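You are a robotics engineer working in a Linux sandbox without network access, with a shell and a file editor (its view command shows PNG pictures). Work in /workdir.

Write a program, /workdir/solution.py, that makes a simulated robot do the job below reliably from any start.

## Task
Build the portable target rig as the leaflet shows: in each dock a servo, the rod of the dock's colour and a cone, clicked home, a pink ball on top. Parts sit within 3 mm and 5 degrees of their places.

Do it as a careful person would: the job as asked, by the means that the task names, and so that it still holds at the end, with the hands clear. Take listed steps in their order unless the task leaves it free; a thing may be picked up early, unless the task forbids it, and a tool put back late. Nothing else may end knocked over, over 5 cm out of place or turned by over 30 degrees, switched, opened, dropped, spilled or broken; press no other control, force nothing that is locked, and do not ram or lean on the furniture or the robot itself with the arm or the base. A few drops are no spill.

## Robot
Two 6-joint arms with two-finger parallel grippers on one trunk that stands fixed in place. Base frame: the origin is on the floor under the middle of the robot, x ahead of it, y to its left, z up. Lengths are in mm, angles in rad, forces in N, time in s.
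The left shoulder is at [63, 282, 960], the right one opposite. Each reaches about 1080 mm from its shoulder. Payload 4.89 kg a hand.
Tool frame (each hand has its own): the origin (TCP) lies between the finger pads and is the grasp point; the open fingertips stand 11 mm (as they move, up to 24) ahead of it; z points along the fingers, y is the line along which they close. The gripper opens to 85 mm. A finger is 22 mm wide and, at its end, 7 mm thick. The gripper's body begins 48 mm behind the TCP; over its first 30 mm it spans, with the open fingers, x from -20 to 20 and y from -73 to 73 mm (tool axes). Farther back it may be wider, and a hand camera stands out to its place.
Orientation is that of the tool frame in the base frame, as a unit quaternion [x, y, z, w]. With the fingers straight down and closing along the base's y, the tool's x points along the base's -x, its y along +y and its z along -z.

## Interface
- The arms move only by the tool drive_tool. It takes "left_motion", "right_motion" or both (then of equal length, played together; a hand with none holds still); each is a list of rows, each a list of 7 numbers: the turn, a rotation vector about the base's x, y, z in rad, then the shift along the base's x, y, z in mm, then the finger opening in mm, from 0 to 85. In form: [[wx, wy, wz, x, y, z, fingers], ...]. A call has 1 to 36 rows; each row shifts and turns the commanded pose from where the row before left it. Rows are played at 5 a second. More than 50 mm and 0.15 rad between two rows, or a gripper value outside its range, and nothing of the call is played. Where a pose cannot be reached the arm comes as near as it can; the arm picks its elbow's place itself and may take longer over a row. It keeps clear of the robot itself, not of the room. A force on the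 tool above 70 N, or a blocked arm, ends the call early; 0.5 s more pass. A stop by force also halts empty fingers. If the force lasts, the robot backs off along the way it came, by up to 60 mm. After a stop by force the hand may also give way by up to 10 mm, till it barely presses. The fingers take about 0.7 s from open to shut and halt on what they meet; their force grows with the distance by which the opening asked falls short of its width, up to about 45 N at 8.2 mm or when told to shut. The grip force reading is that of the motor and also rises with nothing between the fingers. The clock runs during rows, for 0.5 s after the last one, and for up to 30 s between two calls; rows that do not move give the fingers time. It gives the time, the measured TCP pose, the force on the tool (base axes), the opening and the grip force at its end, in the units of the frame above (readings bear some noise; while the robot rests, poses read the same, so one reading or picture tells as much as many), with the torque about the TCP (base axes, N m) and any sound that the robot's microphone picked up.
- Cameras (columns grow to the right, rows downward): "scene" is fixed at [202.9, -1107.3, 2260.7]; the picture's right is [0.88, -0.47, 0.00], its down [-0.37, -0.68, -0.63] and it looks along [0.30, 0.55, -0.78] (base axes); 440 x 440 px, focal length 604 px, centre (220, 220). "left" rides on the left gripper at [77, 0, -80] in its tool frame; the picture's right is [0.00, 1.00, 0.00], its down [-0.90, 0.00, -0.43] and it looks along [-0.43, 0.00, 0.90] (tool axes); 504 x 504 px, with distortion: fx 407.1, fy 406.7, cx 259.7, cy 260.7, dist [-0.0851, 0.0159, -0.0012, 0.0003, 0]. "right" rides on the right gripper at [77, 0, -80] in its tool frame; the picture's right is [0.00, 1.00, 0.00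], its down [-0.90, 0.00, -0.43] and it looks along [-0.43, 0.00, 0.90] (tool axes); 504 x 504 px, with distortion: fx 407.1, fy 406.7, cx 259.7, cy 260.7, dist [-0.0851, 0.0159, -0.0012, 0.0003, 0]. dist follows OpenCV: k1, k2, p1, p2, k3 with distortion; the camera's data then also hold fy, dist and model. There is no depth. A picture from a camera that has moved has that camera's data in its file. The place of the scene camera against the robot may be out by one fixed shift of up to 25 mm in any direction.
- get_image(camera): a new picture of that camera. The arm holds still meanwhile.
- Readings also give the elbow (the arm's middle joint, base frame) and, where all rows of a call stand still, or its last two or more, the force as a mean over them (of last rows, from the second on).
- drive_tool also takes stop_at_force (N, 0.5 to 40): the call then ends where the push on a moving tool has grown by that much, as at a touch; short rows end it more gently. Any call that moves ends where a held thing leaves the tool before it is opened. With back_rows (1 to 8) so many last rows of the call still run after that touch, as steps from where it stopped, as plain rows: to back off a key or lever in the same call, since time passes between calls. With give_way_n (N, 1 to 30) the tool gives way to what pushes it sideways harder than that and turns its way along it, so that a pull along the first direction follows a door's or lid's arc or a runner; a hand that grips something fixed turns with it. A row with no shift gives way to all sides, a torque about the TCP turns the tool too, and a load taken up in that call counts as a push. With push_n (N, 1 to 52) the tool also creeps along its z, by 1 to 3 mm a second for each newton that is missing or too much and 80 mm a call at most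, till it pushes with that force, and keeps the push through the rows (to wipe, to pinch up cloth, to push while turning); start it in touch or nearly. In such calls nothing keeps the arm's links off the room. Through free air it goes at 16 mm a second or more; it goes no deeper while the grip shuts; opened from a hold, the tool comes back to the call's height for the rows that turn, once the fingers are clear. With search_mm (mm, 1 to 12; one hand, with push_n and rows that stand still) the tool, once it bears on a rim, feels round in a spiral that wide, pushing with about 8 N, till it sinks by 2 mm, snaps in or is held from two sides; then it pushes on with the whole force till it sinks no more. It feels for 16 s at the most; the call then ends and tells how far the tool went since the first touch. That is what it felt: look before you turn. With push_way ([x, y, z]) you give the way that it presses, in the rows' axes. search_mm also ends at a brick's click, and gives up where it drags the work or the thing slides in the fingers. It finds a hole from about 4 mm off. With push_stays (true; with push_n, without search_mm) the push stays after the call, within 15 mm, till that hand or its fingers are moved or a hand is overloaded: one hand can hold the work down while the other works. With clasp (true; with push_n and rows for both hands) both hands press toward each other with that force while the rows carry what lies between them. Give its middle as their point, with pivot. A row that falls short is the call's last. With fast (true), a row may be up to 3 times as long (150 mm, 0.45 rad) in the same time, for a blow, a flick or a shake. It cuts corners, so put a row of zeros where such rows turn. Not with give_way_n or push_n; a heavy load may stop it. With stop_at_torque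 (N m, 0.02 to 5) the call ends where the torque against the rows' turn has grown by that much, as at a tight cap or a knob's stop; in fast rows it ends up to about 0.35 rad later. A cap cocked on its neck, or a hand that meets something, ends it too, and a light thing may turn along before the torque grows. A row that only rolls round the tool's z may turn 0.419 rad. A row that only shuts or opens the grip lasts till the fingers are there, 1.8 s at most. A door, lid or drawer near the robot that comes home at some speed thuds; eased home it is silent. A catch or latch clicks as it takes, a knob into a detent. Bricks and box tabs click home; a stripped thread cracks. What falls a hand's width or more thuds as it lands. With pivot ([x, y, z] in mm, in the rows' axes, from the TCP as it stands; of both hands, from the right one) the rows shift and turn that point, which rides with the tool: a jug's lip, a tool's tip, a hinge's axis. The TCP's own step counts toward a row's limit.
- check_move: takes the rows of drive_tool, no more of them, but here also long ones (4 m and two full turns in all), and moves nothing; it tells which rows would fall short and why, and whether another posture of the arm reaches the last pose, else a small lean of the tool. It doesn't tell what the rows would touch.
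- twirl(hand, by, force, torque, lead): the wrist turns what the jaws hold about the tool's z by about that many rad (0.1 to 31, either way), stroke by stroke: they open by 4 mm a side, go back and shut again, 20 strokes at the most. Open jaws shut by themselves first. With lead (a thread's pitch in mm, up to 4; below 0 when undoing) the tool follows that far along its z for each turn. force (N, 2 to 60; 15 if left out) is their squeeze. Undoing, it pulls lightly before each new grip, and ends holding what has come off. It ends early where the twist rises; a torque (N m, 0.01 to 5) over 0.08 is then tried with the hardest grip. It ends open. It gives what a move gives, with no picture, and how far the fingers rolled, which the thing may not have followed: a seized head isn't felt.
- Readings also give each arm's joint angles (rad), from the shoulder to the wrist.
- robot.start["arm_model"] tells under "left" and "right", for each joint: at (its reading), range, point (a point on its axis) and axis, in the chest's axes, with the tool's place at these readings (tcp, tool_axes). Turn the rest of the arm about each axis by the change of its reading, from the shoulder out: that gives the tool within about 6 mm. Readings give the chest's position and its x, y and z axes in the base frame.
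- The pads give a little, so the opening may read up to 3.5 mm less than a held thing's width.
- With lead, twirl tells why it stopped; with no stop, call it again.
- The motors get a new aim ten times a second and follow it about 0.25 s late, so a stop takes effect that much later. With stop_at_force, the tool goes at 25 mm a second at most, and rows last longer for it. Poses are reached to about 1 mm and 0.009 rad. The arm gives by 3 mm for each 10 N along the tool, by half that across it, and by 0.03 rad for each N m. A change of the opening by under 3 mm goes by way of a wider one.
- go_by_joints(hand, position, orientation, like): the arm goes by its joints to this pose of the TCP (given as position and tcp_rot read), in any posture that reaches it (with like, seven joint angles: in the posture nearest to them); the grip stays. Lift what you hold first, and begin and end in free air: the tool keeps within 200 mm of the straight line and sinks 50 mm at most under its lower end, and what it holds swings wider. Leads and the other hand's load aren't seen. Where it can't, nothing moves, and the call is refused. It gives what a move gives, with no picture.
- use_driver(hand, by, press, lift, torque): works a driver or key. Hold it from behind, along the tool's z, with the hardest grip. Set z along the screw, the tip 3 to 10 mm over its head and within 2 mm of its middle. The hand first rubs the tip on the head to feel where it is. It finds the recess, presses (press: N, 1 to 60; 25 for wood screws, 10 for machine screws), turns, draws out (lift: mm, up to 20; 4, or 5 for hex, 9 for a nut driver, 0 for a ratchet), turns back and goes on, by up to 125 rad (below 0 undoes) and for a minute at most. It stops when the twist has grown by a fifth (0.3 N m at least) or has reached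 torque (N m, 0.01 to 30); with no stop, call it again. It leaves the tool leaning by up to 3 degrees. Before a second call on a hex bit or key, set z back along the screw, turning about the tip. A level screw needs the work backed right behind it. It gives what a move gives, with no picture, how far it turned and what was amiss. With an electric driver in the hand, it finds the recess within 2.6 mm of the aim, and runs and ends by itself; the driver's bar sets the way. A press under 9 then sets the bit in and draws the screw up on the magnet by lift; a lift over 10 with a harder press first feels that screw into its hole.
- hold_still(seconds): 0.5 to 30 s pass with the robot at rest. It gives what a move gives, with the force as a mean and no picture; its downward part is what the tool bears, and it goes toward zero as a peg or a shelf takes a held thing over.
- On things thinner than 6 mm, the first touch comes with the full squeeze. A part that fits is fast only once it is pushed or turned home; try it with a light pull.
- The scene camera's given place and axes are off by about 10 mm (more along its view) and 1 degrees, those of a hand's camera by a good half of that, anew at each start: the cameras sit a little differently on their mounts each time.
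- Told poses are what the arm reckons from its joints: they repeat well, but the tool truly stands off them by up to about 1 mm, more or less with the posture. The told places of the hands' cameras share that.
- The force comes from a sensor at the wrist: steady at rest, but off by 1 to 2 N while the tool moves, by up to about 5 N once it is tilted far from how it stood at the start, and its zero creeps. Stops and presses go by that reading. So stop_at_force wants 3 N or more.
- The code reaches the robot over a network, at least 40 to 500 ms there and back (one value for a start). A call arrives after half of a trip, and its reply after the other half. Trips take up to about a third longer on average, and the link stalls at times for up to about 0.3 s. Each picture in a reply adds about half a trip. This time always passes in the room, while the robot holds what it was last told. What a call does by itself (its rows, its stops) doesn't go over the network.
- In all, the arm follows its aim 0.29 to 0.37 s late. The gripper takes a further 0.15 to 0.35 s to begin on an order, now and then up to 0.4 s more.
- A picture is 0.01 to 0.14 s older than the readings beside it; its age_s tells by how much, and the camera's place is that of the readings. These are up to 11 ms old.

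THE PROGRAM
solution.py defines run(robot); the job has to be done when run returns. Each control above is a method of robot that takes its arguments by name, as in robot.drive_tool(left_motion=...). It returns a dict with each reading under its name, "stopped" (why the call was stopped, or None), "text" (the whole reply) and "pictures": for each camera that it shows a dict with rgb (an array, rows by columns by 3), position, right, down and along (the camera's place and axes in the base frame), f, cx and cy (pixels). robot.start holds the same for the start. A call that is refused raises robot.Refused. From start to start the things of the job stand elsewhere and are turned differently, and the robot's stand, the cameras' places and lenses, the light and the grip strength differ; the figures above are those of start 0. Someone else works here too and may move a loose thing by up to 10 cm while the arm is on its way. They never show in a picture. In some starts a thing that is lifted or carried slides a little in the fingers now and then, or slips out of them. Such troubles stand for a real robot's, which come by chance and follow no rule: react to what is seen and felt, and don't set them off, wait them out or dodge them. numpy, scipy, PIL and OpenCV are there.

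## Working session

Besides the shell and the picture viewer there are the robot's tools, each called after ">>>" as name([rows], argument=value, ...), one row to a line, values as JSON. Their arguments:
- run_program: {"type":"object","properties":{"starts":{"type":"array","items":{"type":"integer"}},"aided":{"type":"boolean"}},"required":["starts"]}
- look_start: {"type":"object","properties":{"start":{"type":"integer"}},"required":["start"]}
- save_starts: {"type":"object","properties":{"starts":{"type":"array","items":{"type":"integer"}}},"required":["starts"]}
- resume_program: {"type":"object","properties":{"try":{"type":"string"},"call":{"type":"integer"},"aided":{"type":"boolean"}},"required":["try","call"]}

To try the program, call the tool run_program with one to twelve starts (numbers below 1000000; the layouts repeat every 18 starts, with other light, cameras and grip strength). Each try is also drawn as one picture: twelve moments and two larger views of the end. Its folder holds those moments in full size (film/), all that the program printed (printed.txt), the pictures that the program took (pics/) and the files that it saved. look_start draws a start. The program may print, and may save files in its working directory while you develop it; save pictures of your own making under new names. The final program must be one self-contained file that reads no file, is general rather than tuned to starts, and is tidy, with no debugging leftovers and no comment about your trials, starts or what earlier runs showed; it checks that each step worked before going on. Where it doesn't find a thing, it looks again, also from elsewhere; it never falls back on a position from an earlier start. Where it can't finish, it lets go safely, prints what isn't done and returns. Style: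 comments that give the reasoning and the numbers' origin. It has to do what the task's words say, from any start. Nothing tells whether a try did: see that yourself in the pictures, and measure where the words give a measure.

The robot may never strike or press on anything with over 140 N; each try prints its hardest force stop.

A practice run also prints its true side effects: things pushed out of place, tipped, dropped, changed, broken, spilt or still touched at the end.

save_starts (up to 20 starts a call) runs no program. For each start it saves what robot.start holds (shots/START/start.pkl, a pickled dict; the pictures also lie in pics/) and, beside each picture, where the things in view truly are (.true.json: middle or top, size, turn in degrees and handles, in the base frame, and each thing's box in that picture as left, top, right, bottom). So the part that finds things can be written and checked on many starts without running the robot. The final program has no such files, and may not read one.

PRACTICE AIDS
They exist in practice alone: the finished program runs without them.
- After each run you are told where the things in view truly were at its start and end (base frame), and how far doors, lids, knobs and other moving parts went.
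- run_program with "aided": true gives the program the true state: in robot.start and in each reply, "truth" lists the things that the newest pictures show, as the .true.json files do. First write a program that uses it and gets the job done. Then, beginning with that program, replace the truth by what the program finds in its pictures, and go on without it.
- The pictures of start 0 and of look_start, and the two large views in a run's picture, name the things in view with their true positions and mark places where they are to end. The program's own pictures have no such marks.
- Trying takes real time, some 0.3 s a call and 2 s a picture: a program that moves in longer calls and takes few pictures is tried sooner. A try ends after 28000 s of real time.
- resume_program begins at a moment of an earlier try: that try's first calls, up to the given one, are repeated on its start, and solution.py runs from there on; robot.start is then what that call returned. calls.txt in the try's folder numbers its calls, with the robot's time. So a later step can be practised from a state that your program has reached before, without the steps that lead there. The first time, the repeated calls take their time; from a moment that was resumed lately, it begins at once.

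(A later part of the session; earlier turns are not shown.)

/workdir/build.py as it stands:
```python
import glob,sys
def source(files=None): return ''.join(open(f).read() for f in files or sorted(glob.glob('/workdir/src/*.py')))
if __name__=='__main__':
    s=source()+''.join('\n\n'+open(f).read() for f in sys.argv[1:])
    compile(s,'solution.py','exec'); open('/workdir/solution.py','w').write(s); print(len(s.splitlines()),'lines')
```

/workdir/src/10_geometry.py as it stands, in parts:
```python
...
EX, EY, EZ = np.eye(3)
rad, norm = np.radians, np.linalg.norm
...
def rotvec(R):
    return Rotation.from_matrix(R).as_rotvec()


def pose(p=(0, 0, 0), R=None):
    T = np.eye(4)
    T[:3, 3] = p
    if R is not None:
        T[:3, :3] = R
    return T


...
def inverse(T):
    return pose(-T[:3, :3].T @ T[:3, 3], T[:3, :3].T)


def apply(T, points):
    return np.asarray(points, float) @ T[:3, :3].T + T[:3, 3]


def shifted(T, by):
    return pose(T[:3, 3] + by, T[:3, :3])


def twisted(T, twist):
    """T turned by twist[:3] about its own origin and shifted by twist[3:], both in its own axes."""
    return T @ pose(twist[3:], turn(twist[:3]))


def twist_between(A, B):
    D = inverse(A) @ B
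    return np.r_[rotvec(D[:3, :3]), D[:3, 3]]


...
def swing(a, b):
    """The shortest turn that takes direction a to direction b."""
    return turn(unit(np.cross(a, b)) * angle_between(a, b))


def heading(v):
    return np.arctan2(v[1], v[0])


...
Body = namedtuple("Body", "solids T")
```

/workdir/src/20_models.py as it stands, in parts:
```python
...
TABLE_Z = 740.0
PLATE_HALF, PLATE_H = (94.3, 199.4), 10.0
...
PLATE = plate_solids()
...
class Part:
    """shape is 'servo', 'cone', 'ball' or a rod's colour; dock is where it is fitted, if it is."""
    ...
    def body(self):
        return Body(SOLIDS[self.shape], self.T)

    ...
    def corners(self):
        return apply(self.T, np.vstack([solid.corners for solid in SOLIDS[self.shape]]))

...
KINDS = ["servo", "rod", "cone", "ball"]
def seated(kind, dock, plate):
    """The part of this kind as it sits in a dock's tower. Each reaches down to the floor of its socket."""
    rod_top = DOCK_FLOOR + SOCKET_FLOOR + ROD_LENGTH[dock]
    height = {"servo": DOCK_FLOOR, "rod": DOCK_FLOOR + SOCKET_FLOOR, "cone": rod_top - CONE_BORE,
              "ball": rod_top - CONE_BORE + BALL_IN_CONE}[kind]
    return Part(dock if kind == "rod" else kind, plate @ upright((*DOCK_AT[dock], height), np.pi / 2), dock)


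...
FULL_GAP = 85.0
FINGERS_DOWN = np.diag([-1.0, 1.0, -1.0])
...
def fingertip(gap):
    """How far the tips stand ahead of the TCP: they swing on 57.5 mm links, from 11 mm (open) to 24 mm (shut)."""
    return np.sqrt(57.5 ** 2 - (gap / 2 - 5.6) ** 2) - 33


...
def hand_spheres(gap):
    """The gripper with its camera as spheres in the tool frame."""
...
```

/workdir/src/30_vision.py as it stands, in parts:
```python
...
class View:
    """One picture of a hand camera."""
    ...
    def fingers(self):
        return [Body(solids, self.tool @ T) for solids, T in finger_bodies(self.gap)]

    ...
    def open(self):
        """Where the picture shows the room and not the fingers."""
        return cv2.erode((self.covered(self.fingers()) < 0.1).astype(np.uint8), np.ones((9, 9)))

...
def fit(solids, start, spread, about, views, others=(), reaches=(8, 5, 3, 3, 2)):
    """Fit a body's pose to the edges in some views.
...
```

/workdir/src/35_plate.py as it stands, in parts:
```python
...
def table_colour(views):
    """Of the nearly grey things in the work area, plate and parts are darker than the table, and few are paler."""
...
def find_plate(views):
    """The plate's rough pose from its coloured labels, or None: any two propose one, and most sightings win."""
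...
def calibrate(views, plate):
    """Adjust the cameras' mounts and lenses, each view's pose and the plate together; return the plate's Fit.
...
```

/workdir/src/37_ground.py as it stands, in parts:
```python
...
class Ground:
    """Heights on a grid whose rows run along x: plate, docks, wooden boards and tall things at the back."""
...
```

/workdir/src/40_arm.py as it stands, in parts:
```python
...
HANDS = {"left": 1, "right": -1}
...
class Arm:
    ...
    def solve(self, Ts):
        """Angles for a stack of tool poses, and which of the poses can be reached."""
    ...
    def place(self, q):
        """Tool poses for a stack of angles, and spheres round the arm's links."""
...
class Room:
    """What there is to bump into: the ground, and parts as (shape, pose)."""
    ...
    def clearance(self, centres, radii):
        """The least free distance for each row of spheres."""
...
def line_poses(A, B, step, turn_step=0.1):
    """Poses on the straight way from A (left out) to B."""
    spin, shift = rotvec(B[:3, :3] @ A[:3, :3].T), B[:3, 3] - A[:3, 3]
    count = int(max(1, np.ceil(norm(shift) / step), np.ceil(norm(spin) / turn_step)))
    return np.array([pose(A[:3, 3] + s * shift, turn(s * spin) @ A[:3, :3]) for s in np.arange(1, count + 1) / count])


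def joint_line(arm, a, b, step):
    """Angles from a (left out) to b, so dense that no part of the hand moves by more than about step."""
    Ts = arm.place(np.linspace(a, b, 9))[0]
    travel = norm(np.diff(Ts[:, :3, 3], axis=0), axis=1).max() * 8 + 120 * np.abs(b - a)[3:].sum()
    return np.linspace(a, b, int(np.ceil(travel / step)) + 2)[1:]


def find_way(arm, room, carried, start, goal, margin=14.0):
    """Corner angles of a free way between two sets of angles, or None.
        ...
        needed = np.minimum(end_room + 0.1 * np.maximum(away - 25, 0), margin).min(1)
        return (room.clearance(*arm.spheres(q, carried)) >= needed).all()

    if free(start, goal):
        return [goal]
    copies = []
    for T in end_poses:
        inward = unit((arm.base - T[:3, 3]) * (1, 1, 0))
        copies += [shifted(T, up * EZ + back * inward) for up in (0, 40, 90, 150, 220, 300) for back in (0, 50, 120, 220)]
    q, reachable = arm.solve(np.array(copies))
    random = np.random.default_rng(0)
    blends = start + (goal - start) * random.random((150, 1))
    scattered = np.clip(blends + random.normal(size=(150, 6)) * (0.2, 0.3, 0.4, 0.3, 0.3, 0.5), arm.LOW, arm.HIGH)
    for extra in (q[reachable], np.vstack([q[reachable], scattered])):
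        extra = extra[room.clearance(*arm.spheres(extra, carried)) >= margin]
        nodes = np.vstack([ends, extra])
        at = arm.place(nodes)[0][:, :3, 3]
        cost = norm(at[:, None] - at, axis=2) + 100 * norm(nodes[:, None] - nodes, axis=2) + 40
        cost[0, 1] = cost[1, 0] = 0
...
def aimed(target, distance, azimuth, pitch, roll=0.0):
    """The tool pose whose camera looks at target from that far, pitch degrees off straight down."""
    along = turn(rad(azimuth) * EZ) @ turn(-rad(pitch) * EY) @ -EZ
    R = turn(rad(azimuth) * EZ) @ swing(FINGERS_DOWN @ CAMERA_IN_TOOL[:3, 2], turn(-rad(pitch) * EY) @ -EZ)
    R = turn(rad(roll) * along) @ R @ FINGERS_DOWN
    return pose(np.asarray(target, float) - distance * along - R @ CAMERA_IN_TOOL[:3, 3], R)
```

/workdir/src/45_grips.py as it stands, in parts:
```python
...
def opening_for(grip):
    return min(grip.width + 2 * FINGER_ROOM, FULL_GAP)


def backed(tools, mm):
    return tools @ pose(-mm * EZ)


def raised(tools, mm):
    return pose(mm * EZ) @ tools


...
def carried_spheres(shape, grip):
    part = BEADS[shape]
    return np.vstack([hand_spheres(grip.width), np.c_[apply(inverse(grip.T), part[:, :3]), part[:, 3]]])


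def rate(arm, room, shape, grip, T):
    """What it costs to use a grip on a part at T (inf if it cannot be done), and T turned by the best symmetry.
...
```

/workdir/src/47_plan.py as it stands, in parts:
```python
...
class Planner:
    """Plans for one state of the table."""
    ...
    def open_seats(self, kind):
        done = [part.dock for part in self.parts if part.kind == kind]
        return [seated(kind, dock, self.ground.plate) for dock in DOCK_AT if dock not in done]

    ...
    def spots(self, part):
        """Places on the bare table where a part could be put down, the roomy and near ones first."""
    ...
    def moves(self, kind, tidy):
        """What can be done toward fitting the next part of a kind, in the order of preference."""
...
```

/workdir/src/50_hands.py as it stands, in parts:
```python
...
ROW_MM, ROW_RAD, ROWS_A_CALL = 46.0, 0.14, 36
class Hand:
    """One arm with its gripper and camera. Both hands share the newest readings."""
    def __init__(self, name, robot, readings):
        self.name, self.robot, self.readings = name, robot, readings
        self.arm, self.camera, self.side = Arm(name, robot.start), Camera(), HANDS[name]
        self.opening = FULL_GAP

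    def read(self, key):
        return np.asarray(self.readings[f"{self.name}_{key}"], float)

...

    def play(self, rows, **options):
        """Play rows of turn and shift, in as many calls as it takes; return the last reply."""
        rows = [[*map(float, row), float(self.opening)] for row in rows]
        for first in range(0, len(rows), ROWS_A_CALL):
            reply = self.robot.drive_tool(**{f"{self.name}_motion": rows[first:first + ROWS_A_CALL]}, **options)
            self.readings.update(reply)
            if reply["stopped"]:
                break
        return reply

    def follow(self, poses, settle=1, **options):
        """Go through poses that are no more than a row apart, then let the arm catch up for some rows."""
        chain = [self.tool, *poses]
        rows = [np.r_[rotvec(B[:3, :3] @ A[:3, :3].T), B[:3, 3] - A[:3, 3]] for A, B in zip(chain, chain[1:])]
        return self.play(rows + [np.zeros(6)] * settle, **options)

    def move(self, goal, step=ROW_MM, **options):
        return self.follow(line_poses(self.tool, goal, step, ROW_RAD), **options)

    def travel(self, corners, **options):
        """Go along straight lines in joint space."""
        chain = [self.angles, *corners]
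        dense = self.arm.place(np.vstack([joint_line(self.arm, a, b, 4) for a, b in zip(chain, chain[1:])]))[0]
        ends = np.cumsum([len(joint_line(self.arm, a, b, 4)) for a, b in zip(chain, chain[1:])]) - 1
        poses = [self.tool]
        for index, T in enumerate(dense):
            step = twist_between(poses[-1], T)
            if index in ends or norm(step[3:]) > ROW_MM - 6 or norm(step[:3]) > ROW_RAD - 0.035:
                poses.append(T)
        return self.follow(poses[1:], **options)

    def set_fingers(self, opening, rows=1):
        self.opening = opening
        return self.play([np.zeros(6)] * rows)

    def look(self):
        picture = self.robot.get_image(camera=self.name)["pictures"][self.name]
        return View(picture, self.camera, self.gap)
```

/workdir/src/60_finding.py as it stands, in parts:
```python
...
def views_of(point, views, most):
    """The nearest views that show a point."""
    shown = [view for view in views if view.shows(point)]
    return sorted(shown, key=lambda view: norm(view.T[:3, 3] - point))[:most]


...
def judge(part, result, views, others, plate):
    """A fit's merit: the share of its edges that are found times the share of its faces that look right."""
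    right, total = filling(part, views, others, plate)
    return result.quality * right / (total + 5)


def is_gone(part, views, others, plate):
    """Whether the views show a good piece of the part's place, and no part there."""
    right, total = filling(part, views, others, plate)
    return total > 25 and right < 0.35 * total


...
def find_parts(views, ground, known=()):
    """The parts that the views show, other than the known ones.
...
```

```bash
cd /workdir && python3 - <<'E'
p='src/40_arm.py'; s=open(p).read()
s=s.replace('''for up in (0, 40, 90, 150, 220, 300) for back in (0, 50, 120, 220)]
''','''for up in (0, 40, 90, 150, 220, 300) for back in (0, 50, 120, 220)]
        copies += [shifted(T, up * EZ - back * T[:3, 2]) for up in (0, 40) for back in (50, 110)]
''')
open(p,'w').write(s)
p='src/50_hands.py'; s=open(p).read()
s=s[:s.index("    def play(")]+'''    def play(self, rows, **options):
        """Play rows of turn and shift, in as many calls as it takes; return the last reply."""
        rows = [[*map(float, row), float(self.opening)] for row in rows]
        for first in range(0, len(rows), ROWS_A_CALL):
            reply = self.robot.drive_tool(**{f"{self.name}_motion": rows[first:first + ROWS_A_CALL]}, **options)
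            self.readings.update(reply)
            self.clicked |= "snap" in str(reply.get("heard"))
            if reply["stopped"]:
                break
        return reply["stopped"]

    def follow(self, chain, **options):
        """Go from pose to pose, a row each, and let the arm catch up for one more row."""
        rows = [np.r_[rotvec(B[:3, :3] @ A[:3, :3].T), B[:3, 3] - A[:3, 3]] for A, B in zip(chain, chain[1:])]
        return self.play(rows + [np.zeros(6)], **options)

    def move(self, corners, step=ROW_MM, **options):
        """Go along straight lines. Rows are relative, so the first corner stands for where the tool is now."""
        lines = [line_poses(A, B, step, ROW_RAD) for A, B in zip(corners, corners[1:])]
        return self.follow([corners[0], *np.vstack(lines)], **options)

    def travel(self, corners):
        """Go along straight lines in joint space."""
        chain = [self.tool]
        for a, b in zip([self.angles, *corners], corners):
            dense = self.arm.place(joint_line(self.arm, a, b, 4))[0]
            for T in dense[:-1]:
                step = twist_between(chain[-1], T)
                if norm(step[3:]) > ROW_MM - 6 or norm(step[:3]) > ROW_RAD - 0.035:
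                    chain.append(T)
            chain.append(dense[-1])
        return self.follow(chain)

    def wait(self, rows=1, **options):
        return self.play([np.zeros(6)] * rows, **options)

    def set_fingers(self, opening):
        self.opening = opening
        return self.wait()

    def look(self):
        picture = self.robot.get_image(camera=self.name)["pictures"][self.name]
        return View(picture, self.camera, self.gap)
'''
s=s.replace("        self.opening = FULL_GAP\n","        self.opening, self.clicked = FULL_GAP, False\n")
s=s.replace('''in as many calls as it takes; return the last reply."""''','''in as many calls as it takes; return why they were stopped, if they were."""''')
open(p,'w').write(s)
E
cat > src/65_close.py <<'E'


# ---------------------------------------------------------------------------
# Close looks
# ---------------------------------------------------------------------------
WIDE_REACHES = (22, 16, 11, 7, 5, 3, 2)


def without_spin(part, T):
    """A round part's pose T, turned back about its axis to match the part's pose: that turn cannot be seen."""
    if part.kind == "servo":
        return T
    R = part.T[:3, :3]
    return pose(T[:3, 3], R if part.kind == "ball" else swing(R[:, 2], T[:3, 2]) @ R)


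def measure(part, spread, about, view, others, plate, reaches=(8, 5, 3, 3, 2)):
    """A part as one view shows it, with the merit of that fit."""
    spread = np.multiply(spread, [1e-3] * 3 + [1] * 3) if part.kind == "ball" else spread
    result = fit(part.body.solids, part.T, spread, about, [view], others, reaches)
    seen = Part(part.shape, without_spin(part, result.T), part.dock)
    return judge(seen, result, [view], others + view.fingers(), plate), seen


def measure_resting(part, view, others, plate):
    """A loose part near where it is expected. It may have shifted or turned, but it keeps its height."""
    tip = 0.004 if part.lean < 0.1 else 0.04
    near = measure(part, (tip, tip, 0.06, 2, 2, 1.2), pose(part.middle), view, others, plate)
    if near[0] > 0.55:
        return near
    wide = measure(part, (tip, tip, 0.2, 6, 6, 1.2), pose(part.middle), view, others, plate, WIDE_REACHES)
    return max(near, wide, key=lambda entry: entry[0])


def measure_held(shape, grip, view, others, plate):
    """A held part. The pads fix it across their faces; along them it may have slid down, or turned."""
    part = Part(shape, view.tool @ inverse(grip.T))
    pinch = backed(view.tool, 12 - fingertip(grip.width))
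    best = measure(part, (0.008, 0.02, 0.008, 1.2, 0.4, 1.2), pinch, view, others, plate)
    if best[0] < 0.6:
        for down, tip in itertools.product((0, 6, 14), (0, -0.2, 0.2) if shape != "ball" else (0,)):
            slid = Part(shape, raised(twisted(pinch, (0, tip, 0, 0, 0, 0)) @ inverse(pinch) @ part.T, -down))
            merit, seen = measure(slid, (0.02, 0.15, 0.02, 6, 0.5, 6), pinch, view, others, plate, WIDE_REACHES)
            if merit > best[0] + 0.05:
                best = merit, seen
    return best
E
cat > src/70_job.py <<'E'


# ---------------------------------------------------------------------------
# The job
# ---------------------------------------------------------------------------
class Trouble(Exception):
    """Something is not as it was thought to be. The job goes on after a fresh look round the place."""

    def __init__(self, text, place):
        super().__init__(text)
        self.place = place


def note(*words):
    pass


class Job:
    def __init__(self, robot):
        readings = dict(robot.start)
        self.hands = {name: Hand(name, robot, readings) for name in HANDS}
        self.ground, self.parts = None, []
        self.random = np.random.default_rng(0)

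    @property
    def planner(self):
        return Planner({name: hand.arm for name, hand in self.hands.items()}, self.ground, self.parts)

    def room(self):
        return Room(self.ground or UnseenGround, self.parts)

    def bodies(self, without=None):
        return self.ground.bodies + [part.body for part in self.parts if part is not without]

    # -- Moving through free air ---------------------------------------------
    def way_to(self, hand, tool, spheres):
        q, reachable = hand.arm.solve(tool[None])
        return find_way(hand.arm, self.room(), spheres, hand.angles, q[0]) if reachable[0] else None

    def go(self, hand, tool, spheres):
        """Bring the tool to a pose; False if there is no way."""
        way = self.way_to(hand, tool, spheres)
        if way is None:
            return False
        stopped = hand.travel(way)
        if stopped:
            raise Trouble(f"the {hand.name} hand was stopped on its way: {stopped}", hand.tool[:3, 3])
        return True

    def park(self, hand):
        """Out of the other arm's way and of its pictures, before the table's edge."""
        parked = pose((470, 450 * hand.side, 1100), FINGERS_DOWN)
        if norm(hand.tool[:3, 3] - parked[:3, 3]) > 15 and not self.go(hand, parked, hand_spheres(hand.gap)):
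            hand.move([hand.tool, backed(hand.tool, 50)], stop_at_force=15)
            self.go(hand, parked, hand_spheres(hand.gap))

    def use(self, name):
        for hand in self.hands.values():
            if hand.name != name:
                self.park(hand)
        return self.hands[name]

    # -- Looking round ---------------------------------------------------------
    def sweep(self, hand, aims):
        """Views for a list of (target, distance, azimuth, pitch, roll); from farther off where there is no room."""
        self.use(hand.name).opening = FULL_GAP
        spheres, views = hand_spheres(FULL_GAP), []
        for target, distance, *angles in aims:
            tools = np.array([aimed(target, distance + extra, *angles) for extra in (0, 60, 120, 180)])
            q, usable = hand.arm.solve(tools)
            usable &= self.room().clearance(*hand.arm.spheres(q, spheres)) > 20
            if usable.any() and self.go(hand, tools[usable.argmax()], spheres):
                views.append(hand.look())
        return views

    def survey(self):
        """Look over the whole table with both hands, calibrate on the plate, and map the ground and the parts.

        Each later survey looks from somewhat different places."""
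        views, plate = [], None
        shift = self.random.uniform(-40, 40, 3) * (1, 1, 0) * (self.ground is not None)
        for hand in self.hands.values():
            s = hand.side
            above = self.sweep(hand, [((840, s * y, TABLE_Z) + shift, 510, 0, 25, 0) for y in (650, 430, 210, -10)])
            if self.ground is None:
                hand.camera.grey = table_colour(above)
            views += above
            plate = find_plate(views)
            middle = apply(plate, (-10, 30 * s, PLATE_H)) if plate is not None else np.array([800, 0, TABLE_Z])
            # Rolled views tell the camera's mount from the plate's place; flat ones show the parts from the side.
            views += self.sweep(hand, [(middle + shift, 380, -25 * s, 20, 75), (middle + shift, 380, -25 * s, 20, -75),
                                       (middle + shift, 380, -25 * s, 38, 0),
                                       ((930, 200 * s, 760) + shift, 400, 0, 25, 0),
                                       ((930, 480 * s, 760) + shift, 400, 0, 25, 0),
                                       ((730, 520 * s, 760) + shift, 400, 25 * s, 42, 0),
                                       ((720, 300 * s, 760) + shift, 400, -15 * s, 42, 0)])
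        plate = find_plate(views)
        result = calibrate(views, plate) if plate is not None else None
        if result is None or result.quality < 0.5:
            return
        self.parts = [seated(part.kind, part.dock, result.T) if part.dock else part for part in self.parts]
        self.ground = Ground(views, result.T, self.parts)
        self.take_stock(views)
        self.ground = Ground(views, result.T, self.parts)

    def look_round(self, place):
        """Look at a place from several sides, and find the parts that are missing there."""
        target, views = np.array([np.clip(place[0], 680, 1000), place[1], TABLE_Z + 30]), []
        for hand in sorted(self.hands.values(), key=lambda hand: -hand.side * target[1]):
            toward = np.degrees(heading(target - hand.arm.base))
            if len(views) < 4:
                views += self.sweep(hand, [(target, 370, toward + aside + self.random.uniform(-8, 8), pitch, 0)
                                           for aside, pitch in ((-45, 32), (0, 40), (45, 32), (20, 12), (-20, 18))])
        if len(views) > 1:
            self.take_stock(views)

    def take_stock(self, views):
        """Drop the parts that are not where they were, and look for all that are missing."""
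        self.parts = [part for part in self.parts
                      if not is_gone(part, views_of(part.middle, views, 5), self.bodies(part), self.ground.plate)]
        self.parts += find_parts(views, self.ground, self.parts)
        note("stock", len(self.parts))

    def knows_all(self):
        return self.ground is not None and len(self.parts) == sum(PART_COUNT.values())

    def check_neighbours(self, view, held=()):
        """Loose parts near the hand must still be where the plan has them."""
        for part in self.planner.loose:
            if norm(part.middle - view.tool[:3, 3]) < 220:
                if is_gone(part, [view], self.bodies(part) + list(held), self.ground.plate):
                    self.parts.remove(part)
                    raise Trouble(f"a {part.name} is no longer in its place", part.middle)

    # -- Taking and putting ----------------------------------------------------
    def take(self, hand, move):
        """Pick a part up and return the grip as it really is."""
        part, grip = move.part, move.grip
        hand.opening = opening_for(grip)
        if not self.go(hand, backed(move.start @ grip.T, BACK_OFF), hand_spheres(hand.opening)):
            raise Trouble(f"there is no way to the {part.name}", part.middle)
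        view = hand.look()
        self.parts.remove(part)
        merit, seen = measure_resting(Part(part.shape, move.start), view, self.bodies(), self.ground.plate)
        note("take", view, seen, merit, twist_between(move.start, seen.T))
        if merit < 0.35 or norm(seen.middle - part.middle) > 5:
            raise Trouble(f"the {part.name} is not where it was", part.middle)
        self.check_neighbours(view, [seen.body])

        tool = seen.T @ grip.T
        hand.move([view.tool, backed(tool, BACK_OFF - 5), tool], step=5, stop_at_force=7)
        if norm(hand.tool[:3, 3] - tool[:3, 3]) > 3:
            self.withdraw(hand, tool)
            raise Trouble(f"the fingers met something at the {part.name}", part.middle)
        # A ball is foam: 12 mm of squeeze hold it, with about 2 N.
        hand.set_fingers(grip.width - 12 if part.kind == "ball" else 0)
        note("shut", hand.gap, grip.width)
        if part.kind != "ball" and not -3.5 < hand.gap - grip.width < 2:
            hand.set_fingers(opening_for(grip))
            self.withdraw(hand, tool)
            raise Trouble(f"the fingers did not get the {part.name}", part.middle)
        hand.move([tool, raised(tool, LIFT[part.kind])], step=5, stop_at_force=20)
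        return self.check_grip(hand, hand.look(), part.shape, grip)

    def withdraw(self, hand, tool):
        hand.move([hand.tool, backed(tool, BACK_OFF)], step=15)

    def check_grip(self, hand, view, shape, grip):
        """The grip as a view shows it now."""
        merit, seen = measure_held(shape, grip, view, self.bodies(), self.ground.plate)
        note("held", view, seen, merit, twist_between(inverse(grip.T), inverse(view.tool) @ seen.T), hand.gap)
        if merit < 0.3 and (shape == "ball" or hand.gap < grip.width - 4):
            raise Trouble(f"the {seen.name} has slipped from the fingers", seen.middle)
        return grip._replace(T=inverse(seen.T) @ view.tool) if merit >= 0.3 else grip

    def seat_in(self, view, goal, held):
        """How far the view shows a seat to be from where it is reckoned; the hand's own errors are part of that."""
        plate = self.ground.plate
        if goal.kind == "servo":
            result = fit(PLATE, plate, (0.002, 0.002, 0.004, 1.5, 1.5, 0.6), pose(goal.T[:3, 3]), [view],
                         self.bodies()[1:] + [held.body])
            note("seat", view, Body(PLATE, result.T), result.quality, result.length, twist_between(plate, result.T))
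            return result.T @ inverse(plate) if result.quality > 0.35 or result.length < 40 else None
        under = next(part for part in self.parts
                     if part.dock == goal.dock and part.kind == KINDS[KINDS.index(goal.kind) - 1])
        others = self.bodies(under) + [held.body]
        merit, seen = measure(under, (0.004, 0.004, 0.004, 1.2, 1.2, 0.6), pose(goal.T[:3, 3]), view, others, plate)
        note("seat", view, seen, merit, twist_between(under.T, seen.T))
        if merit > 0.35:
            return seen.T @ inverse(under.T)
        return None if is_gone(under, [view], others, plate) else np.eye(4)

    def click_home(self, hand, start, tool):
        """Lower a part into its socket; True once it is fast. It clicks at about 5 N."""
        hand.clicked = False
        hand.move([start, raised(tool, start[2, 3] - tool[2, 3] - 3), raised(tool, -2.5)], step=2.5, stop_at_force=7)
        note("down", hand.tool[:3, 3] - tool[:3, 3], hand.clicked, hand.read("force"))
        if not hand.clicked and hand.tool[2, 3] > tool[2, 3] + 2.5:
            hand.wait(4, push_n=13, push_way=[0, 0, -1], search_mm=4)
            note("search", hand.tool[:3, 3] - tool[:3, 3], hand.clicked, hand.read("force"))
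        if not hand.clicked and hand.tool[2, 3] < tool[2, 3] + 4:
            hand.wait(6, push_n=14, push_way=[0, 0, -1])
            note("push", hand.tool[:3, 3] - tool[:3, 3], hand.clicked, hand.read("force"))
            if not hand.clicked:
                deep = hand.tool
                hand.move([deep, raised(deep, 9)], step=1.5, stop_at_force=19)
                return hand.tool[2, 3] < deep[2, 3] + 2
        return hand.clicked

    def put(self, hand, grip, goal):
        """Put the held part at a goal. Returns None when that is done, and else the grip that still holds it."""
        lift, T = LIFT[goal.kind], None
        for _ in range(5):
            if T is None:
                cost, T = rate(hand.arm, self.room(), goal.shape, grip, goal.T)
                if cost == np.inf or not self.go(hand, raised(T @ grip.T, lift), carried_spheres(goal.shape, grip)):
                    break
            view = hand.look()
            grip = self.check_grip(hand, view, goal.shape, grip)
            held = Part(goal.shape, view.tool @ inverse(grip.T))
            offset = self.seat_in(view, goal, held) if goal.dock else np.eye(4)
            if offset is None:
                break
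            tool = offset @ T @ grip.T
            change = twist_between(view.tool, raised(tool, lift))
            if norm(change[3:]) > 6 or norm(change[:3]) > 0.06:
                T = None
                continue
            if goal.dock and goal.kind != "ball":
                if not self.click_home(hand, view.tool, tool):
                    hand.move([hand.tool, raised(hand.tool, lift + tool[2, 3] - hand.tool[2, 3])], step=5)
                    continue
            else:
                hand.move([view.tool, raised(tool, lift - 3), raised(tool, -1)], step=2.5, stop_at_force=4)
                note("set", hand.tool[:3, 3] - tool[:3, 3], hand.read("force"))
            hand.set_fingers(opening_for(grip))
            self.withdraw(hand, hand.tool)
            self.confirm(hand.look(), Part(goal.shape, T, goal.dock), goal)
            return None
        return grip

    def confirm(self, view, placed, goal):
        merit, seen = measure_resting(placed, view, self.bodies(), self.ground.plate)
        note("after", view, seen, merit, twist_between(placed.T, seen.T))
        if is_gone(placed, [view], self.bodies(), self.ground.plate):
            raise Trouble(f"the {goal.name} did not stay where it was put", goal.middle)
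        self.parts.append(goal if goal.dock or merit < 0.35 else seen)

    def carry_out(self, move):
        hand = self.use(move.hand)
        note("move", move)
        grip = self.put(hand, self.take(hand, move), move.goal)
        if grip is not None:
            for spot in [move.part] + self.planner.spots(move.part):
                grip = self.put(hand, grip, spot)
                if grip is None:
                    break
            raise Trouble(f"the {move.part.name} could not be put in its place", move.goal.middle)

    def next_move(self, tidy):
        planner = self.planner
        for kind in KINDS:
            if planner.open_seats(kind):
                for move in planner.moves(kind, tidy):
                    hand = self.hands[move.hand]
                    if self.way_to(hand, backed(move.start @ move.grip.T, BACK_OFF), hand_spheres(opening_for(move.grip))):
                        return move
                return None

    def build(self):
        self.survey()
        tidy = True
        for _ in range(45):
            if not self.knows_all():
                self.survey()
            move = self.next_move(tidy)
            if move is None:
                break
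            try:
                self.carry_out(move)
                tidy = tidy and not move.goal.dock
            except Trouble as trouble:
                print(trouble)
                self.look_round(trouble.place)
                tidy = True
        for hand in self.hands.values():
            self.park(hand)


def run(robot):
    job = Job(robot)
    job.build()
    print("fitted", sum(bool(part.dock) for part in job.parts))
E
cat > x_debug.py <<'E'
import pickle, time, traceback
LOG = []
_last = {}
def fmt(x):
    if isinstance(x, np.ndarray):
        if x.shape == (6,): x = x * [57.3, 57.3, 57.3, 1, 1, 1]
        return '[' + ' '.join('%.1f' % v for v in x.ravel()) + ']'
    if isinstance(x, (float, np.floating)): return '%.2f' % x
    if isinstance(x, Move):
        return '%s %s(%d,%d,%d l%d)->%s cost %.1f tilt %d w%d' % (x.hand, x.part.shape, *x.part.middle, np.degrees(x.part.lean), x.goal.dock or fmt(x.goal.middle), x.cost, np.degrees(np.arctan2(-x.grip.T[2, 0], -x.grip.T[2, 2])).round(), x.grip.width)
    if isinstance(x, View): return '#%d' % x.number
    if isinstance(x, (Part, Body)): return ''
    return str(x)
_f = open('log.txt', 'w')
def note(*words):
    job = _last['job']
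    _f.write('%6.1f ' % job.hands['left'].readings['t'] + ' '.join(map(fmt, words)) + '\n'); _f.flush()
    views = [w for w in words if isinstance(w, View)]
    if views:
        seen = [(w.shape, w.T) if isinstance(w, Part) else ('plate', w.T) for w in words if isinstance(w, (Part, Body))]
        LOG.append(dict(tag=words[0], view=views[0].number, seen=seen, text=' '.join(map(fmt, words)), parts=[(p.shape, p.T, p.dock) for p in job.parts], plate=job.ground.plate))
VIEWS = []
_look = Hand.look
def look(self):
    v = _look(self); v.number = len(VIEWS); v.hand = self.name; VIEWS.append(v); return v
Hand.look = look
_play = Hand.play
def play(self, rows, **o):
    r = _play(self, rows, **o)
    extra = {k: v for k, v in self.readings.items() if 'out of reach' in k}
    for k in extra: del self.readings[k]
    heard = self.readings.pop('heard', None)
    if extra or (r and 'as much as was asked' not in r) or heard not in (None, 'snap'): note('  !', self.name, self.tool[:3, 3], (r or '')[:110], extra, heard)
    return r
Hand.play = play
_init = Job.__init__
def init(self, robot): _init(self, robot); _last['job'] = self
Job.__init__ = init
_print = print
def print(*a):
    _print(*[str(x)[:110] for x in a]); note('PRINT', *map(str, a))
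_run = run
def run(robot):
    t = time.process_time()
    try: _run(robot)
    except Exception: _print(traceback.format_exc()[-1500:])
    job = _last['job']
    _print('sim %.0f cpu %.0f views %d' % (job.hands['left'].readings['t'], time.process_time() - t, len(VIEWS)))
    views = [dict(jpg=cv2.imencode('.png', v.rgb.astype(np.uint8))[1], told=v.told, nudge=v.nudge, gap=v.gap, hand=v.hand, f=v.told_focal, c=v.centre, dist=v.dist) for v in VIEWS]
    pickle.dump(dict(log=LOG, views=views, cams={n: (h.camera.mount, h.camera.zoom, h.camera.grey) for n, h in job.hands.items()}, parts=[(p.shape, p.T, p.dock) for p in job.parts], plate=job.ground and job.ground.plate), open('dump.pkl', 'wb'))
E
python3 build.py x_debug.py; df -h /workdir | tail -1; free -g | head -2
```

```text
1904 lines
/dev/vda        252G  2.0G   80G   3% /
               total        used        free      shared  buff/cache   available
Mem:               3           0           3           0           0           3
```

>>> run_program(starts=[0])

```text
start 0: the program did not end by itself; ended at 1266 s after 675 calls; force stops 0; side effects: none; picture: runs/009_start0/film.png
truly, at the start (base frame, mm): target ball middle [1002.0, -189.0, 769.0], turned -57.0 degrees; target ball middle [979.0, 19.0, 769.0], turned 96.0 degrees; target ball middle [717.0, -556.0, 769.0], turned -177.0 degrees; target ball middle [661.0, -289.0, 769.0], turned -20.0 degrees; target ball middle [642.0, -398.0, 769.0], turned -156.0 degrees; target servo middle [1092.0, 350.0, 782.0], turned -132.0 degrees; red grip rod middle [801.0, 276.0, 787.0], turned -82.0 degrees; ball cone middle [893.0, -193.0, 779.0], turned -9.0 degrees; target servo middle [657.0, 21.0, 782.0], turned -57.0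 degrees; blue grip rod middle [855.0, 390.0, 827.0], turned -82.0 degrees; ball cone middle [912.0, -268.0, 779.0], turned 81.0 degrees; target servo middle [673.0, 158.0, 782.0], turned -136.0 degrees; yellow grip rod middle [791.0, 345.0, 797.0], turned -82.0 degrees; ball cone middle [1049.0, -338.0, 769.0], turned 43.0 degrees; target servo middle [712.0, 320.0, 782.0], turned 147.0 degrees; green grip rod middle [875.0, 252.0, 817.0], turned -82.0 degrees
truly, at the end (base frame, mm): target ball middle [960.0, -223.0, 769.0], turned -63.0 degrees; target ball middle [979.0, 19.0, 769.0], turned 96.0 degrees; target ball middle [701.0, -660.0, 761.0], turned -152.0 degrees; target ball middle [661.0, -289.0, 769.0], turned -20.0 degrees; target ball middle [650.0, -366.0, 769.0], turned -169.0 degrees; target servo middle [790.0, 130.0, 795.0], turned -90.0 degrees; red grip rod middle [790.0, 130.0, 862.0], turned -98.0 degrees; ball cone middle [790.0, -170.0, 959.0], turned -9.0 degrees; target servo middle [790.0, -170.0, 795.0], turned -90.0 degrees; blue grip rod middle [870.0, 55.0, 902.0], turned -111.0 degrees; ball cone middle [870.0, -95.0, 979.0], turned 127.0 degrees; target servo middle [790.0, -20.0, 795.0], turned -90.0 degrees; yellow grip rod middle [790.0, -20.0, 872.0], turned -95.0 degrees; ball cone middle [790.0, -20.0, 939.0], turned 58.0 degrees; target servo middle [870.0, -95.0, 795.0], turned 90.0 degrees; green grip rod middle [870.0, -95.0, 892.0], turned -112.0 degrees
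the ball has slipped from the fingers
the ball has slipped from the fingers
the ball has slipped from the fingers
the ball has slipped from the fingers
the ball has slipped from the fingers
the ball has slipped from the fingers
the ball has slipped from the fingers
the ball has slipped from the fingers
the ball has slipped from the fingers
the ball has slipped from the fingers
```

```bash
cd /workdir && wc -l src/* && ls runs/009_start0 && head -190 runs/009_start0/log.txt | cut -c1-150
```

```text
  167 src/10_geometry.py
  195 src/20_models.py
  266 src/30_vision.py
   90 src/35_plate.py
  127 src/37_ground.py
  191 src/40_arm.py
   97 src/45_grips.py
  125 src/47_plan.py
   74 src/50_hands.py
  181 src/60_finding.py
   46 src/65_close.py
  293 src/70_job.py
 1852 total
calls.txt
film
film.png
log.txt
pics
printed.txt
solution.py
  70.5 stock 20
 102.6 move left cone(746,-160,778 l0)->[732.0 472.0 768.8] cost 3.7 tilt 24 w48
 107.4 take #22  0.85 [0.0 -0.0 -0.0 1.0 -0.2 -0.6]
 113.9 shut 48.80 48.80
 116.5 held #23  0.82 [0.4 -0.1 -0.0 -0.2 0.5 -0.9] 48.80
 121.7 held #24  0.88 [0.1 -0.1 0.0 0.2 0.1 -0.2] 48.80
 125.9 set [-0.1 -0.3 -0.1] [0.5 -0.8 -0.6]
 129.3 after #25  0.87 [-0.0 -0.1 0.0 0.1 0.1 -0.9]
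 140.7 move right servo(657,21,781 l0)->white cost 3.7 tilt 24 w47
 144.7 take #26  0.80 [0.0 -0.0 0.1 -0.6 0.8 -0.6]
 151.0 shut 48.10 47.80
 153.2 held #27  0.75 [-1.2 0.2 0.1 -0.2 -0.4 0.3] 48.10
 155.6 held #28  0.76 [0.7 0.0 0.1 -0.0 0.5 0.0] 48.10
 155.6 seat #28  0.95 559.80 [0.0 -0.0 0.0 0.6 0.1 -0.2]
 159.7 down [1.0 -0.3 -0.6] True [-0.1 0.5 -0.8]
 163.5 after #29  0.80 [-0.1 0.0 -0.1 -0.1 0.5 0.1]
 163.5 move right servo(712,320,781 l0)->green cost 3.8 tilt 32 w47
 170.6 take #30  0.79 [0.0 -0.1 -0.3 -1.1 0.9 0.6]
 177.1 shut 48.10 47.80
 179.3 held #31  0.67 [-0.5 -0.2 0.0 0.1 0.9 -0.6] 48.10
 183.2 held #32  0.63 [0.4 0.0 0.0 -0.0 0.3 0.0] 48.10
 183.2 seat #32  0.69 413.67 [-0.0 0.1 -0.1 1.3 0.5 -0.4]
 187.3 down [0.4 -0.9 1.5] False [-3.0 0.0 1.5]
 189.3 push [0.4 -1.0 0.2] True [-3.9 -0.1 14.7]
 193.6 after #33  0.77 [-0.1 -0.0 -0.4 -0.2 0.3 0.3]
 199.8 move left servo(673,158,781 l0)->yellow cost 3.9 tilt 24 w47
 203.0 take #34  0.82 [0.1 -0.0 -0.1 0.0 1.1 -0.8]
 209.7 shut 48.10 47.80
 211.9 held #35  0.55 [0.7 -0.1 -0.1 -0.0 0.6 -1.1] 48.10
 215.5 held #36  0.67 [-2.0 0.1 0.0 -0.1 -0.8 0.0] 48.10
 215.5 seat #36  0.96 645.78 [0.0 -0.0 0.0 0.5 -0.3 -0.5]
 219.6 down [0.5 -0.8 0.2] False [-0.7 0.2 4.0]
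 221.5 push [1.4 -0.2 -0.4] True [-0.7 3.4 13.8]
 225.3 after #37  0.74 [-0.1 0.0 -0.1 0.1 1.0 -0.2]
 225.3 move left servo(1010,111,782 l0)->blue cost 5.4 tilt 24 w26
 229.0 take #38  0.79 [0.0 -0.0 0.4 1.1 -0.1 -1.2]
 235.0 shut 26.60 26.80
 237.2 held #39  0.73 [-0.0 0.3 0.1 -0.5 0.1 -1.1] 26.60
 240.6 held #40  0.78 [-0.0 -0.0 -0.3 -0.0 0.0 -0.3] 26.60
 240.6 seat #40  0.69 567.37 [-0.0 0.0 0.0 0.4 -1.2 -0.8]
 244.8 down [-0.6 -0.7 0.4] True [-1.8 0.7 -1.0]
 248.1 after #41  0.64 [-0.0 0.0 -0.1 1.3 0.8 -0.2]
 248.1 move left servo(1092,350,782 l0)->red cost 8.9 tilt 48 w47
 251.9 take #42  0.86 [-0.0 -0.0 -0.4 -0.2 1.5 -0.7]
 258.2 shut 48.10 47.80
 260.4 held #43  0.61 [-0.3 0.2 -0.2 -0.2 -0.2 -0.5] 48.10
 264.9 held #44  0.70 [-0.1 0.0 -0.1 -0.1 0.1 -0.1] 48.10
 264.9 seat #44  0.86 717.28 [-0.0 0.0 -0.1 1.0 -0.2 -0.2]
 268.9 down [-0.0 0.0 1.1] False [-0.2 -0.8 3.4]
 270.9 push [0.5 -0.2 0.2] True [2.4 -2.4 14.9]
 274.8 after #45  0.74 [0.1 0.0 0.1 0.2 0.9 0.1]
 274.8 move left white(866,321,805 l0)->white cost 4.5 tilt 32 w8
 277.9 take #46  0.72 [-0.1 0.0 0.0 -0.0 -0.1 0.2]
 283.6 shut 8.10 8
 286.4 held #47  0.70 [-0.0 -0.1 0.0 -0.3 0.1 -0.8] 8.10
 291.0 held #48  0.73 [0.0 0.1 -0.0 0.0 0.1 -0.3] 8.10
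 291.0 seat #48  0.75 [-0.0 -0.1 -0.0 -0.3 -0.9 -0.2]
 296.0 down [0.1 -0.4 0.2] False [-0.4 -0.9 2.2]
 298.0 push [-0.7 -0.5 -0.8] True [-2.3 -0.4 13.9]
 302.4 after #49  0.77 [0.0 0.0 -0.0 1.2 0.3 -1.1]
 302.4 move left green(875,251,816 l0)->green cost 4.4 tilt 24 w8
 306.4 take #50  0.74 [-0.0 0.0 0.0 0.8 -0.0 -0.4]
 312.2 shut 8.10 8
 315.0 held #51  0.70 [0.0 -0.5 0.0 1.1 0.2 0.3] 8.10
 318.0 held #52  0.75 [0.0 -0.0 0.0 0.1 0.1 0.0] 8.10
 318.0 seat #52  0.75 [-0.0 -0.1 -0.0 -0.4 -0.9 -0.3]
 323.1 down [-0.4 -0.3 0.1] False [0.0 -0.3 1.8]
 325.1 push [-1.1 -0.3 -0.7] True [-1.1 0.0 14.1]
 328.9 after #53  0.78 [0.0 0.0 -0.0 0.9 -0.0 -0.8]
 328.9 move left yellow(791,345,795 l0)->yellow cost 4.4 tilt 24 w8
 332.8 take #54  0.62 [-0.0 0.0 -0.0 0.5 0.1 0.0]
 338.8 shut 8.10 8
 341.6 held #55  0.49 [0.1 1.7 0.0 4.0 0.1 -5.1] 8.10
 345.5 held #56  0.73 [-0.1 -2.4 -0.0 -3.3 0.0 3.8] 8.10
 345.5 seat #56  0.75 [0.1 -0.0 -0.0 -0.5 -1.2 -0.4]
 347.1 held #57  0.76 [0.0 -0.1 0.0 -0.0 0.1 0.1] 8.10
 347.1 seat #57  0.72 [-0.0 0.1 -0.0 -0.3 -1.0 -0.6]
 352.1 down [-0.0 -0.7 -1.1] True [0.5 -1.5 3.2]
 355.5 after #58  0.71 [0.0 0.0 0.0 0.6 -0.1 -0.6]
 355.5 move left blue(856,390,826 l0)->blue cost 4.4 tilt 24 w8
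 359.3 take #59  0.75 [-0.0 0.0 0.0 0.5 -0.2 -0.2]
 365.3 shut 8.10 8
 368.1 held #60  0.75 [-0.1 -0.7 -0.0 1.5 -0.1 -0.6] 8.10
 371.1 held #61  0.75 [0.1 0.0 -0.0 0.2 0.2 -0.3] 8.10
 371.1 seat #61  0.74 [0.0 -0.0 -0.0 -0.3 -0.9 -0.4]
 376.2 down [-0.4 0.3 -0.0] False [0.0 -0.7 2.3]
 378.2 push [-0.8 -0.1 -0.8] True [-1.4 -0.5 14.0]
 381.9 after #62  0.77 [-0.0 -0.1 -0.0 1.0 -0.2 -1.0]
 381.9 move left red(801,276,786 l0)->red cost 4.4 tilt 24 w8
 385.1 take #63  0.69 [0.0 -0.0 -0.0 0.3 -0.0 -0.4]
 390.7 shut 8.10 8
 393.4 held #64  0.62 [-0.1 -1.3 0.0 2.4 -0.0 -0.9] 8.10
 395.7 held #65  0.65 [-0.1 1.1 -0.0 0.5 0.0 -0.8] 8.10
 395.7 seat #65  0.76 [0.0 -0.0 -0.0 -0.2 -1.2 -0.5]
 400.9 down [-0.2 -0.2 -1.3] False [2.1 -2.2 1.4]
 402.9 push [0.0 -0.5 -2.4] True [1.1 -1.3 13.6]
 407.1 after #66  0.70 [0.1 -0.0 -0.0 0.5 -0.1 -0.7]
 412.0 move right cone(666,-139,768 l0)->red cost 3.7 tilt 24 w48
 415.2 take #67  0.83 [-0.0 -0.1 -0.0 0.3 0.3 -0.2]
 421.6 shut 48.10 48.80
 424.2 held #68  0.82 [0.4 -0.1 -0.0 -0.3 0.4 0.2] 48.10
 427.5 held #69  0.86 [0.1 -0.1 -0.0 0.0 0.1 0.0] 48.10
 427.5 seat #69  0.67 [-0.1 -0.0 0.0 0.3 -0.1 -0.3]
 432.1 down [0.6 0.1 -0.2] True [-2.6 1.5 3.7]
 435.7 after #70  0.87 [-0.0 -0.1 0.0 0.8 0.5 -0.3]
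 441.5 move left cone(732,472,767 l0)->blue cost 3.7 tilt 24 w48
 444.3 take #71  0.86 [-0.0 -0.0 -0.0 0.2 -0.2 -0.2]
 451.0 shut 48.80 48.80
 453.6 held #72  0.88 [-0.5 -0.2 0.0 0.7 -0.3 -0.6] 48.80
 457.6 held #73  0.87 [-0.1 0.0 -0.0 0.1 0.0 -0.1] 48.80
 457.6 seat #73  0.73 [-0.1 -0.0 -0.0 -0.2 -0.7 -0.2]
 462.0 down [0.4 -0.6 -0.4] True [-0.7 -1.3 2.7]
 465.6 after #74  0.83 [-0.0 -0.0 0.0 1.2 -0.2 -0.7]
 470.4 move right cone(1049,-337,769 l0)->yellow cost 3.8 tilt 32 w48
 474.6 take #75  0.89 [0.0 -0.1 0.0 1.0 0.1 -0.7]
 481.2 shut 48.80 48.80
 483.8 held #76  0.89 [0.9 -0.2 0.0 -0.7 0.9 -0.3] 48.80
 488.5 held #77  0.86 [0.1 0.1 0.0 -0.2 0.2 -0.0] 48.80
 488.5 seat #77  0.64 [-0.1 0.0 0.0 0.4 -0.7 -0.3]
 493.1 down [0.5 -0.3 0.0] True [-3.0 1.8 4.0]
 497.1 after #78  0.86 [0.0 -0.0 -0.0 0.8 0.3 -0.2]
 497.1 move right cone(912,-267,778 l0)->green cost 4.0 tilt 12 w48
 501.4 take #79  0.87 [0.0 0.0 -0.0 0.1 -0.1 -0.4]
 507.6 shut 48.50 48.80
 510.2 held #80  0.88 [-0.7 -0.1 0.0 0.9 -0.6 -0.1] 48.50
 513.9 held #81  0.86 [-0.1 0.0 -0.0 0.1 -0.1 -0.0] 48.50
 513.9 seat #81  0.67 [-0.1 -0.0 -0.0 0.3 -0.3 -0.2]
 518.6 down [0.6 -0.3 -0.8] True [-1.6 1.1 2.7]
 522.0 after #82  0.87 [-0.0 -0.0 -0.0 0.4 0.2 -0.6]
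 522.0 move right cone(893,-191,778 l0)->white cost 3.9 tilt 12 w48
 524.9 take #83  0.85 [-0.0 0.0 -0.0 0.1 0.2 -0.4]
 531.6 shut 48.10 48.80
 534.2 held #84  0.84 [0.4 -0.2 0.0 0.3 0.3 -0.7] 48.10
 537.1 held #85  0.83 [0.1 -0.0 -0.0 0.0 0.1 -0.1] 48.10
 537.1 seat #85  0.32 [-0.1 -0.1 -0.0 0.2 -0.2 -0.2]
 541.7 down [0.1 -0.3 -1.0] True [-0.6 1.9 4.5]
 545.5 after #86  0.86 [-0.0 -0.0 0.0 0.5 0.2 -0.5]
 545.5 move right ball(717,-555,768 l0)->red cost 5.6 tilt 0 w58
 549.4 take #87  0.85 [0.0 0.0 0.0 -0.5 -0.2 0.3]
 555.2 shut 46.60 58.00
 557.8 held #88  0.19 [0.0 -0.0 0.0 1.8 -0.1 -4.2] 46.60
 557.8 PRINT the ball has slipped from the fingers
 570.8 stock 20
 570.8 move right ball(642,-397,768 l0)->red cost 5.7 tilt 0 w58
 574.5 take #94  0.88 [0.0 0.0 0.0 -0.3 -0.1 0.4]
 580.3 shut 47.40 58.00
 581.9   ! right [641.3 -397.7 794.0] stopped in row 6 (right hand): the held thing left the tool; the commanded pose is now the measured one {} None
 581.9 held #95  0.25 [-0.0 -0.0 0.0 0.6 -0.0 -27.2] 47.40
 581.9 PRINT the ball has slipped from the fingers
 594.4 stock 20
 594.4 move right ball(646,-387,768 l0)->red cost 5.6 tilt 0 w58
 598.0 take #101  0.87 [0.0 0.0 0.0 -0.1 0.0 0.0]
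 603.8 shut 47.40 58.00
 606.4 held #102  0.11 [-0.0 0.0 0.0 2.4 0.0 -5.9] 46.60
 606.4 PRINT the ball has slipped from the fingers
 618.7 stock 20
 618.7 move right ball(717,-542,769 l0)->red cost 5.7 tilt 0 w58
 622.8 take #108  0.86 [0.0 0.0 0.0 -0.2 0.1 -0.2]
 628.6 shut 47.40 58.00
 631.2 held #109  0.17 [0.0 0.0 0.0 1.0 0.1 -2.2] 47.40
 631.2 PRINT the ball has slipped from the fingers
 643.5 stock 20
 643.5 move right ball(711,-524,769 l0)->red cost 5.9 tilt 0 w58
 648.3 take #115  0.86 [0.0 0.0 0.0 -0.1 -0.2 -0.3]
 654.9 shut 46.60 58.00
 657.5 held #116  0.16 [0.0 0.0 0.0 2.6 0.0 -6.0] 46.60
 657.5 PRINT the ball has slipped from the fingers
 670.0 stock 19
 742.1 stock 19
 742.1 move right ball(1003,-187,768 l0)->red cost 6.1 tilt 0 w58
 751.5 take #144  0.82 [0.0 0.0 0.0 -0.3 0.9 0.9]
 757.0 shut 47.40 58.00
 759.6 held #145  0.16 [-0.0 0.0 -0.0 9.4 0.1 -19.2] 47.40
 759.6 PRINT the ball has slipped from the fingers
 770.9 stock 19
 842.5 stock 19
 842.5 move right ball(989,-206,769 l0)->red cost 5.9 tilt 0 w58
 852.2 take #170  0.85 [0.0 0.0 0.0 -0.2 0.3 0.3]
 858.6 shut 44.40 58.00
 859.4   ! right [986.9 -209.4 776.2] stopped in row 1 (right hand): the held thing left the tool; the commanded pose is now the measured one {} None
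 859.4 held #171  0.20 [0.0 0.0 0.0 4.3 0.0 -10.3] 47.40
 859.4 PRINT the ball has slipped from the fingers
 872.8 stock 19
 944.2 stock 19
 944.2 move right ball(967,-215,769 l0)->red cost 5.9 tilt 0 w58
 954.1 take #197  0.85 [0.0 0.0 0.0 -0.3 0.5 -0.2]
 961.0 shut 46.60 58.00
 963.6 held #198  0.15 [0.0 -0.0 -0.0 2.6 -0.1 -5.8] 46.60
 963.6 PRINT the ball has slipped from the fingers
 981.4 stock 19
```

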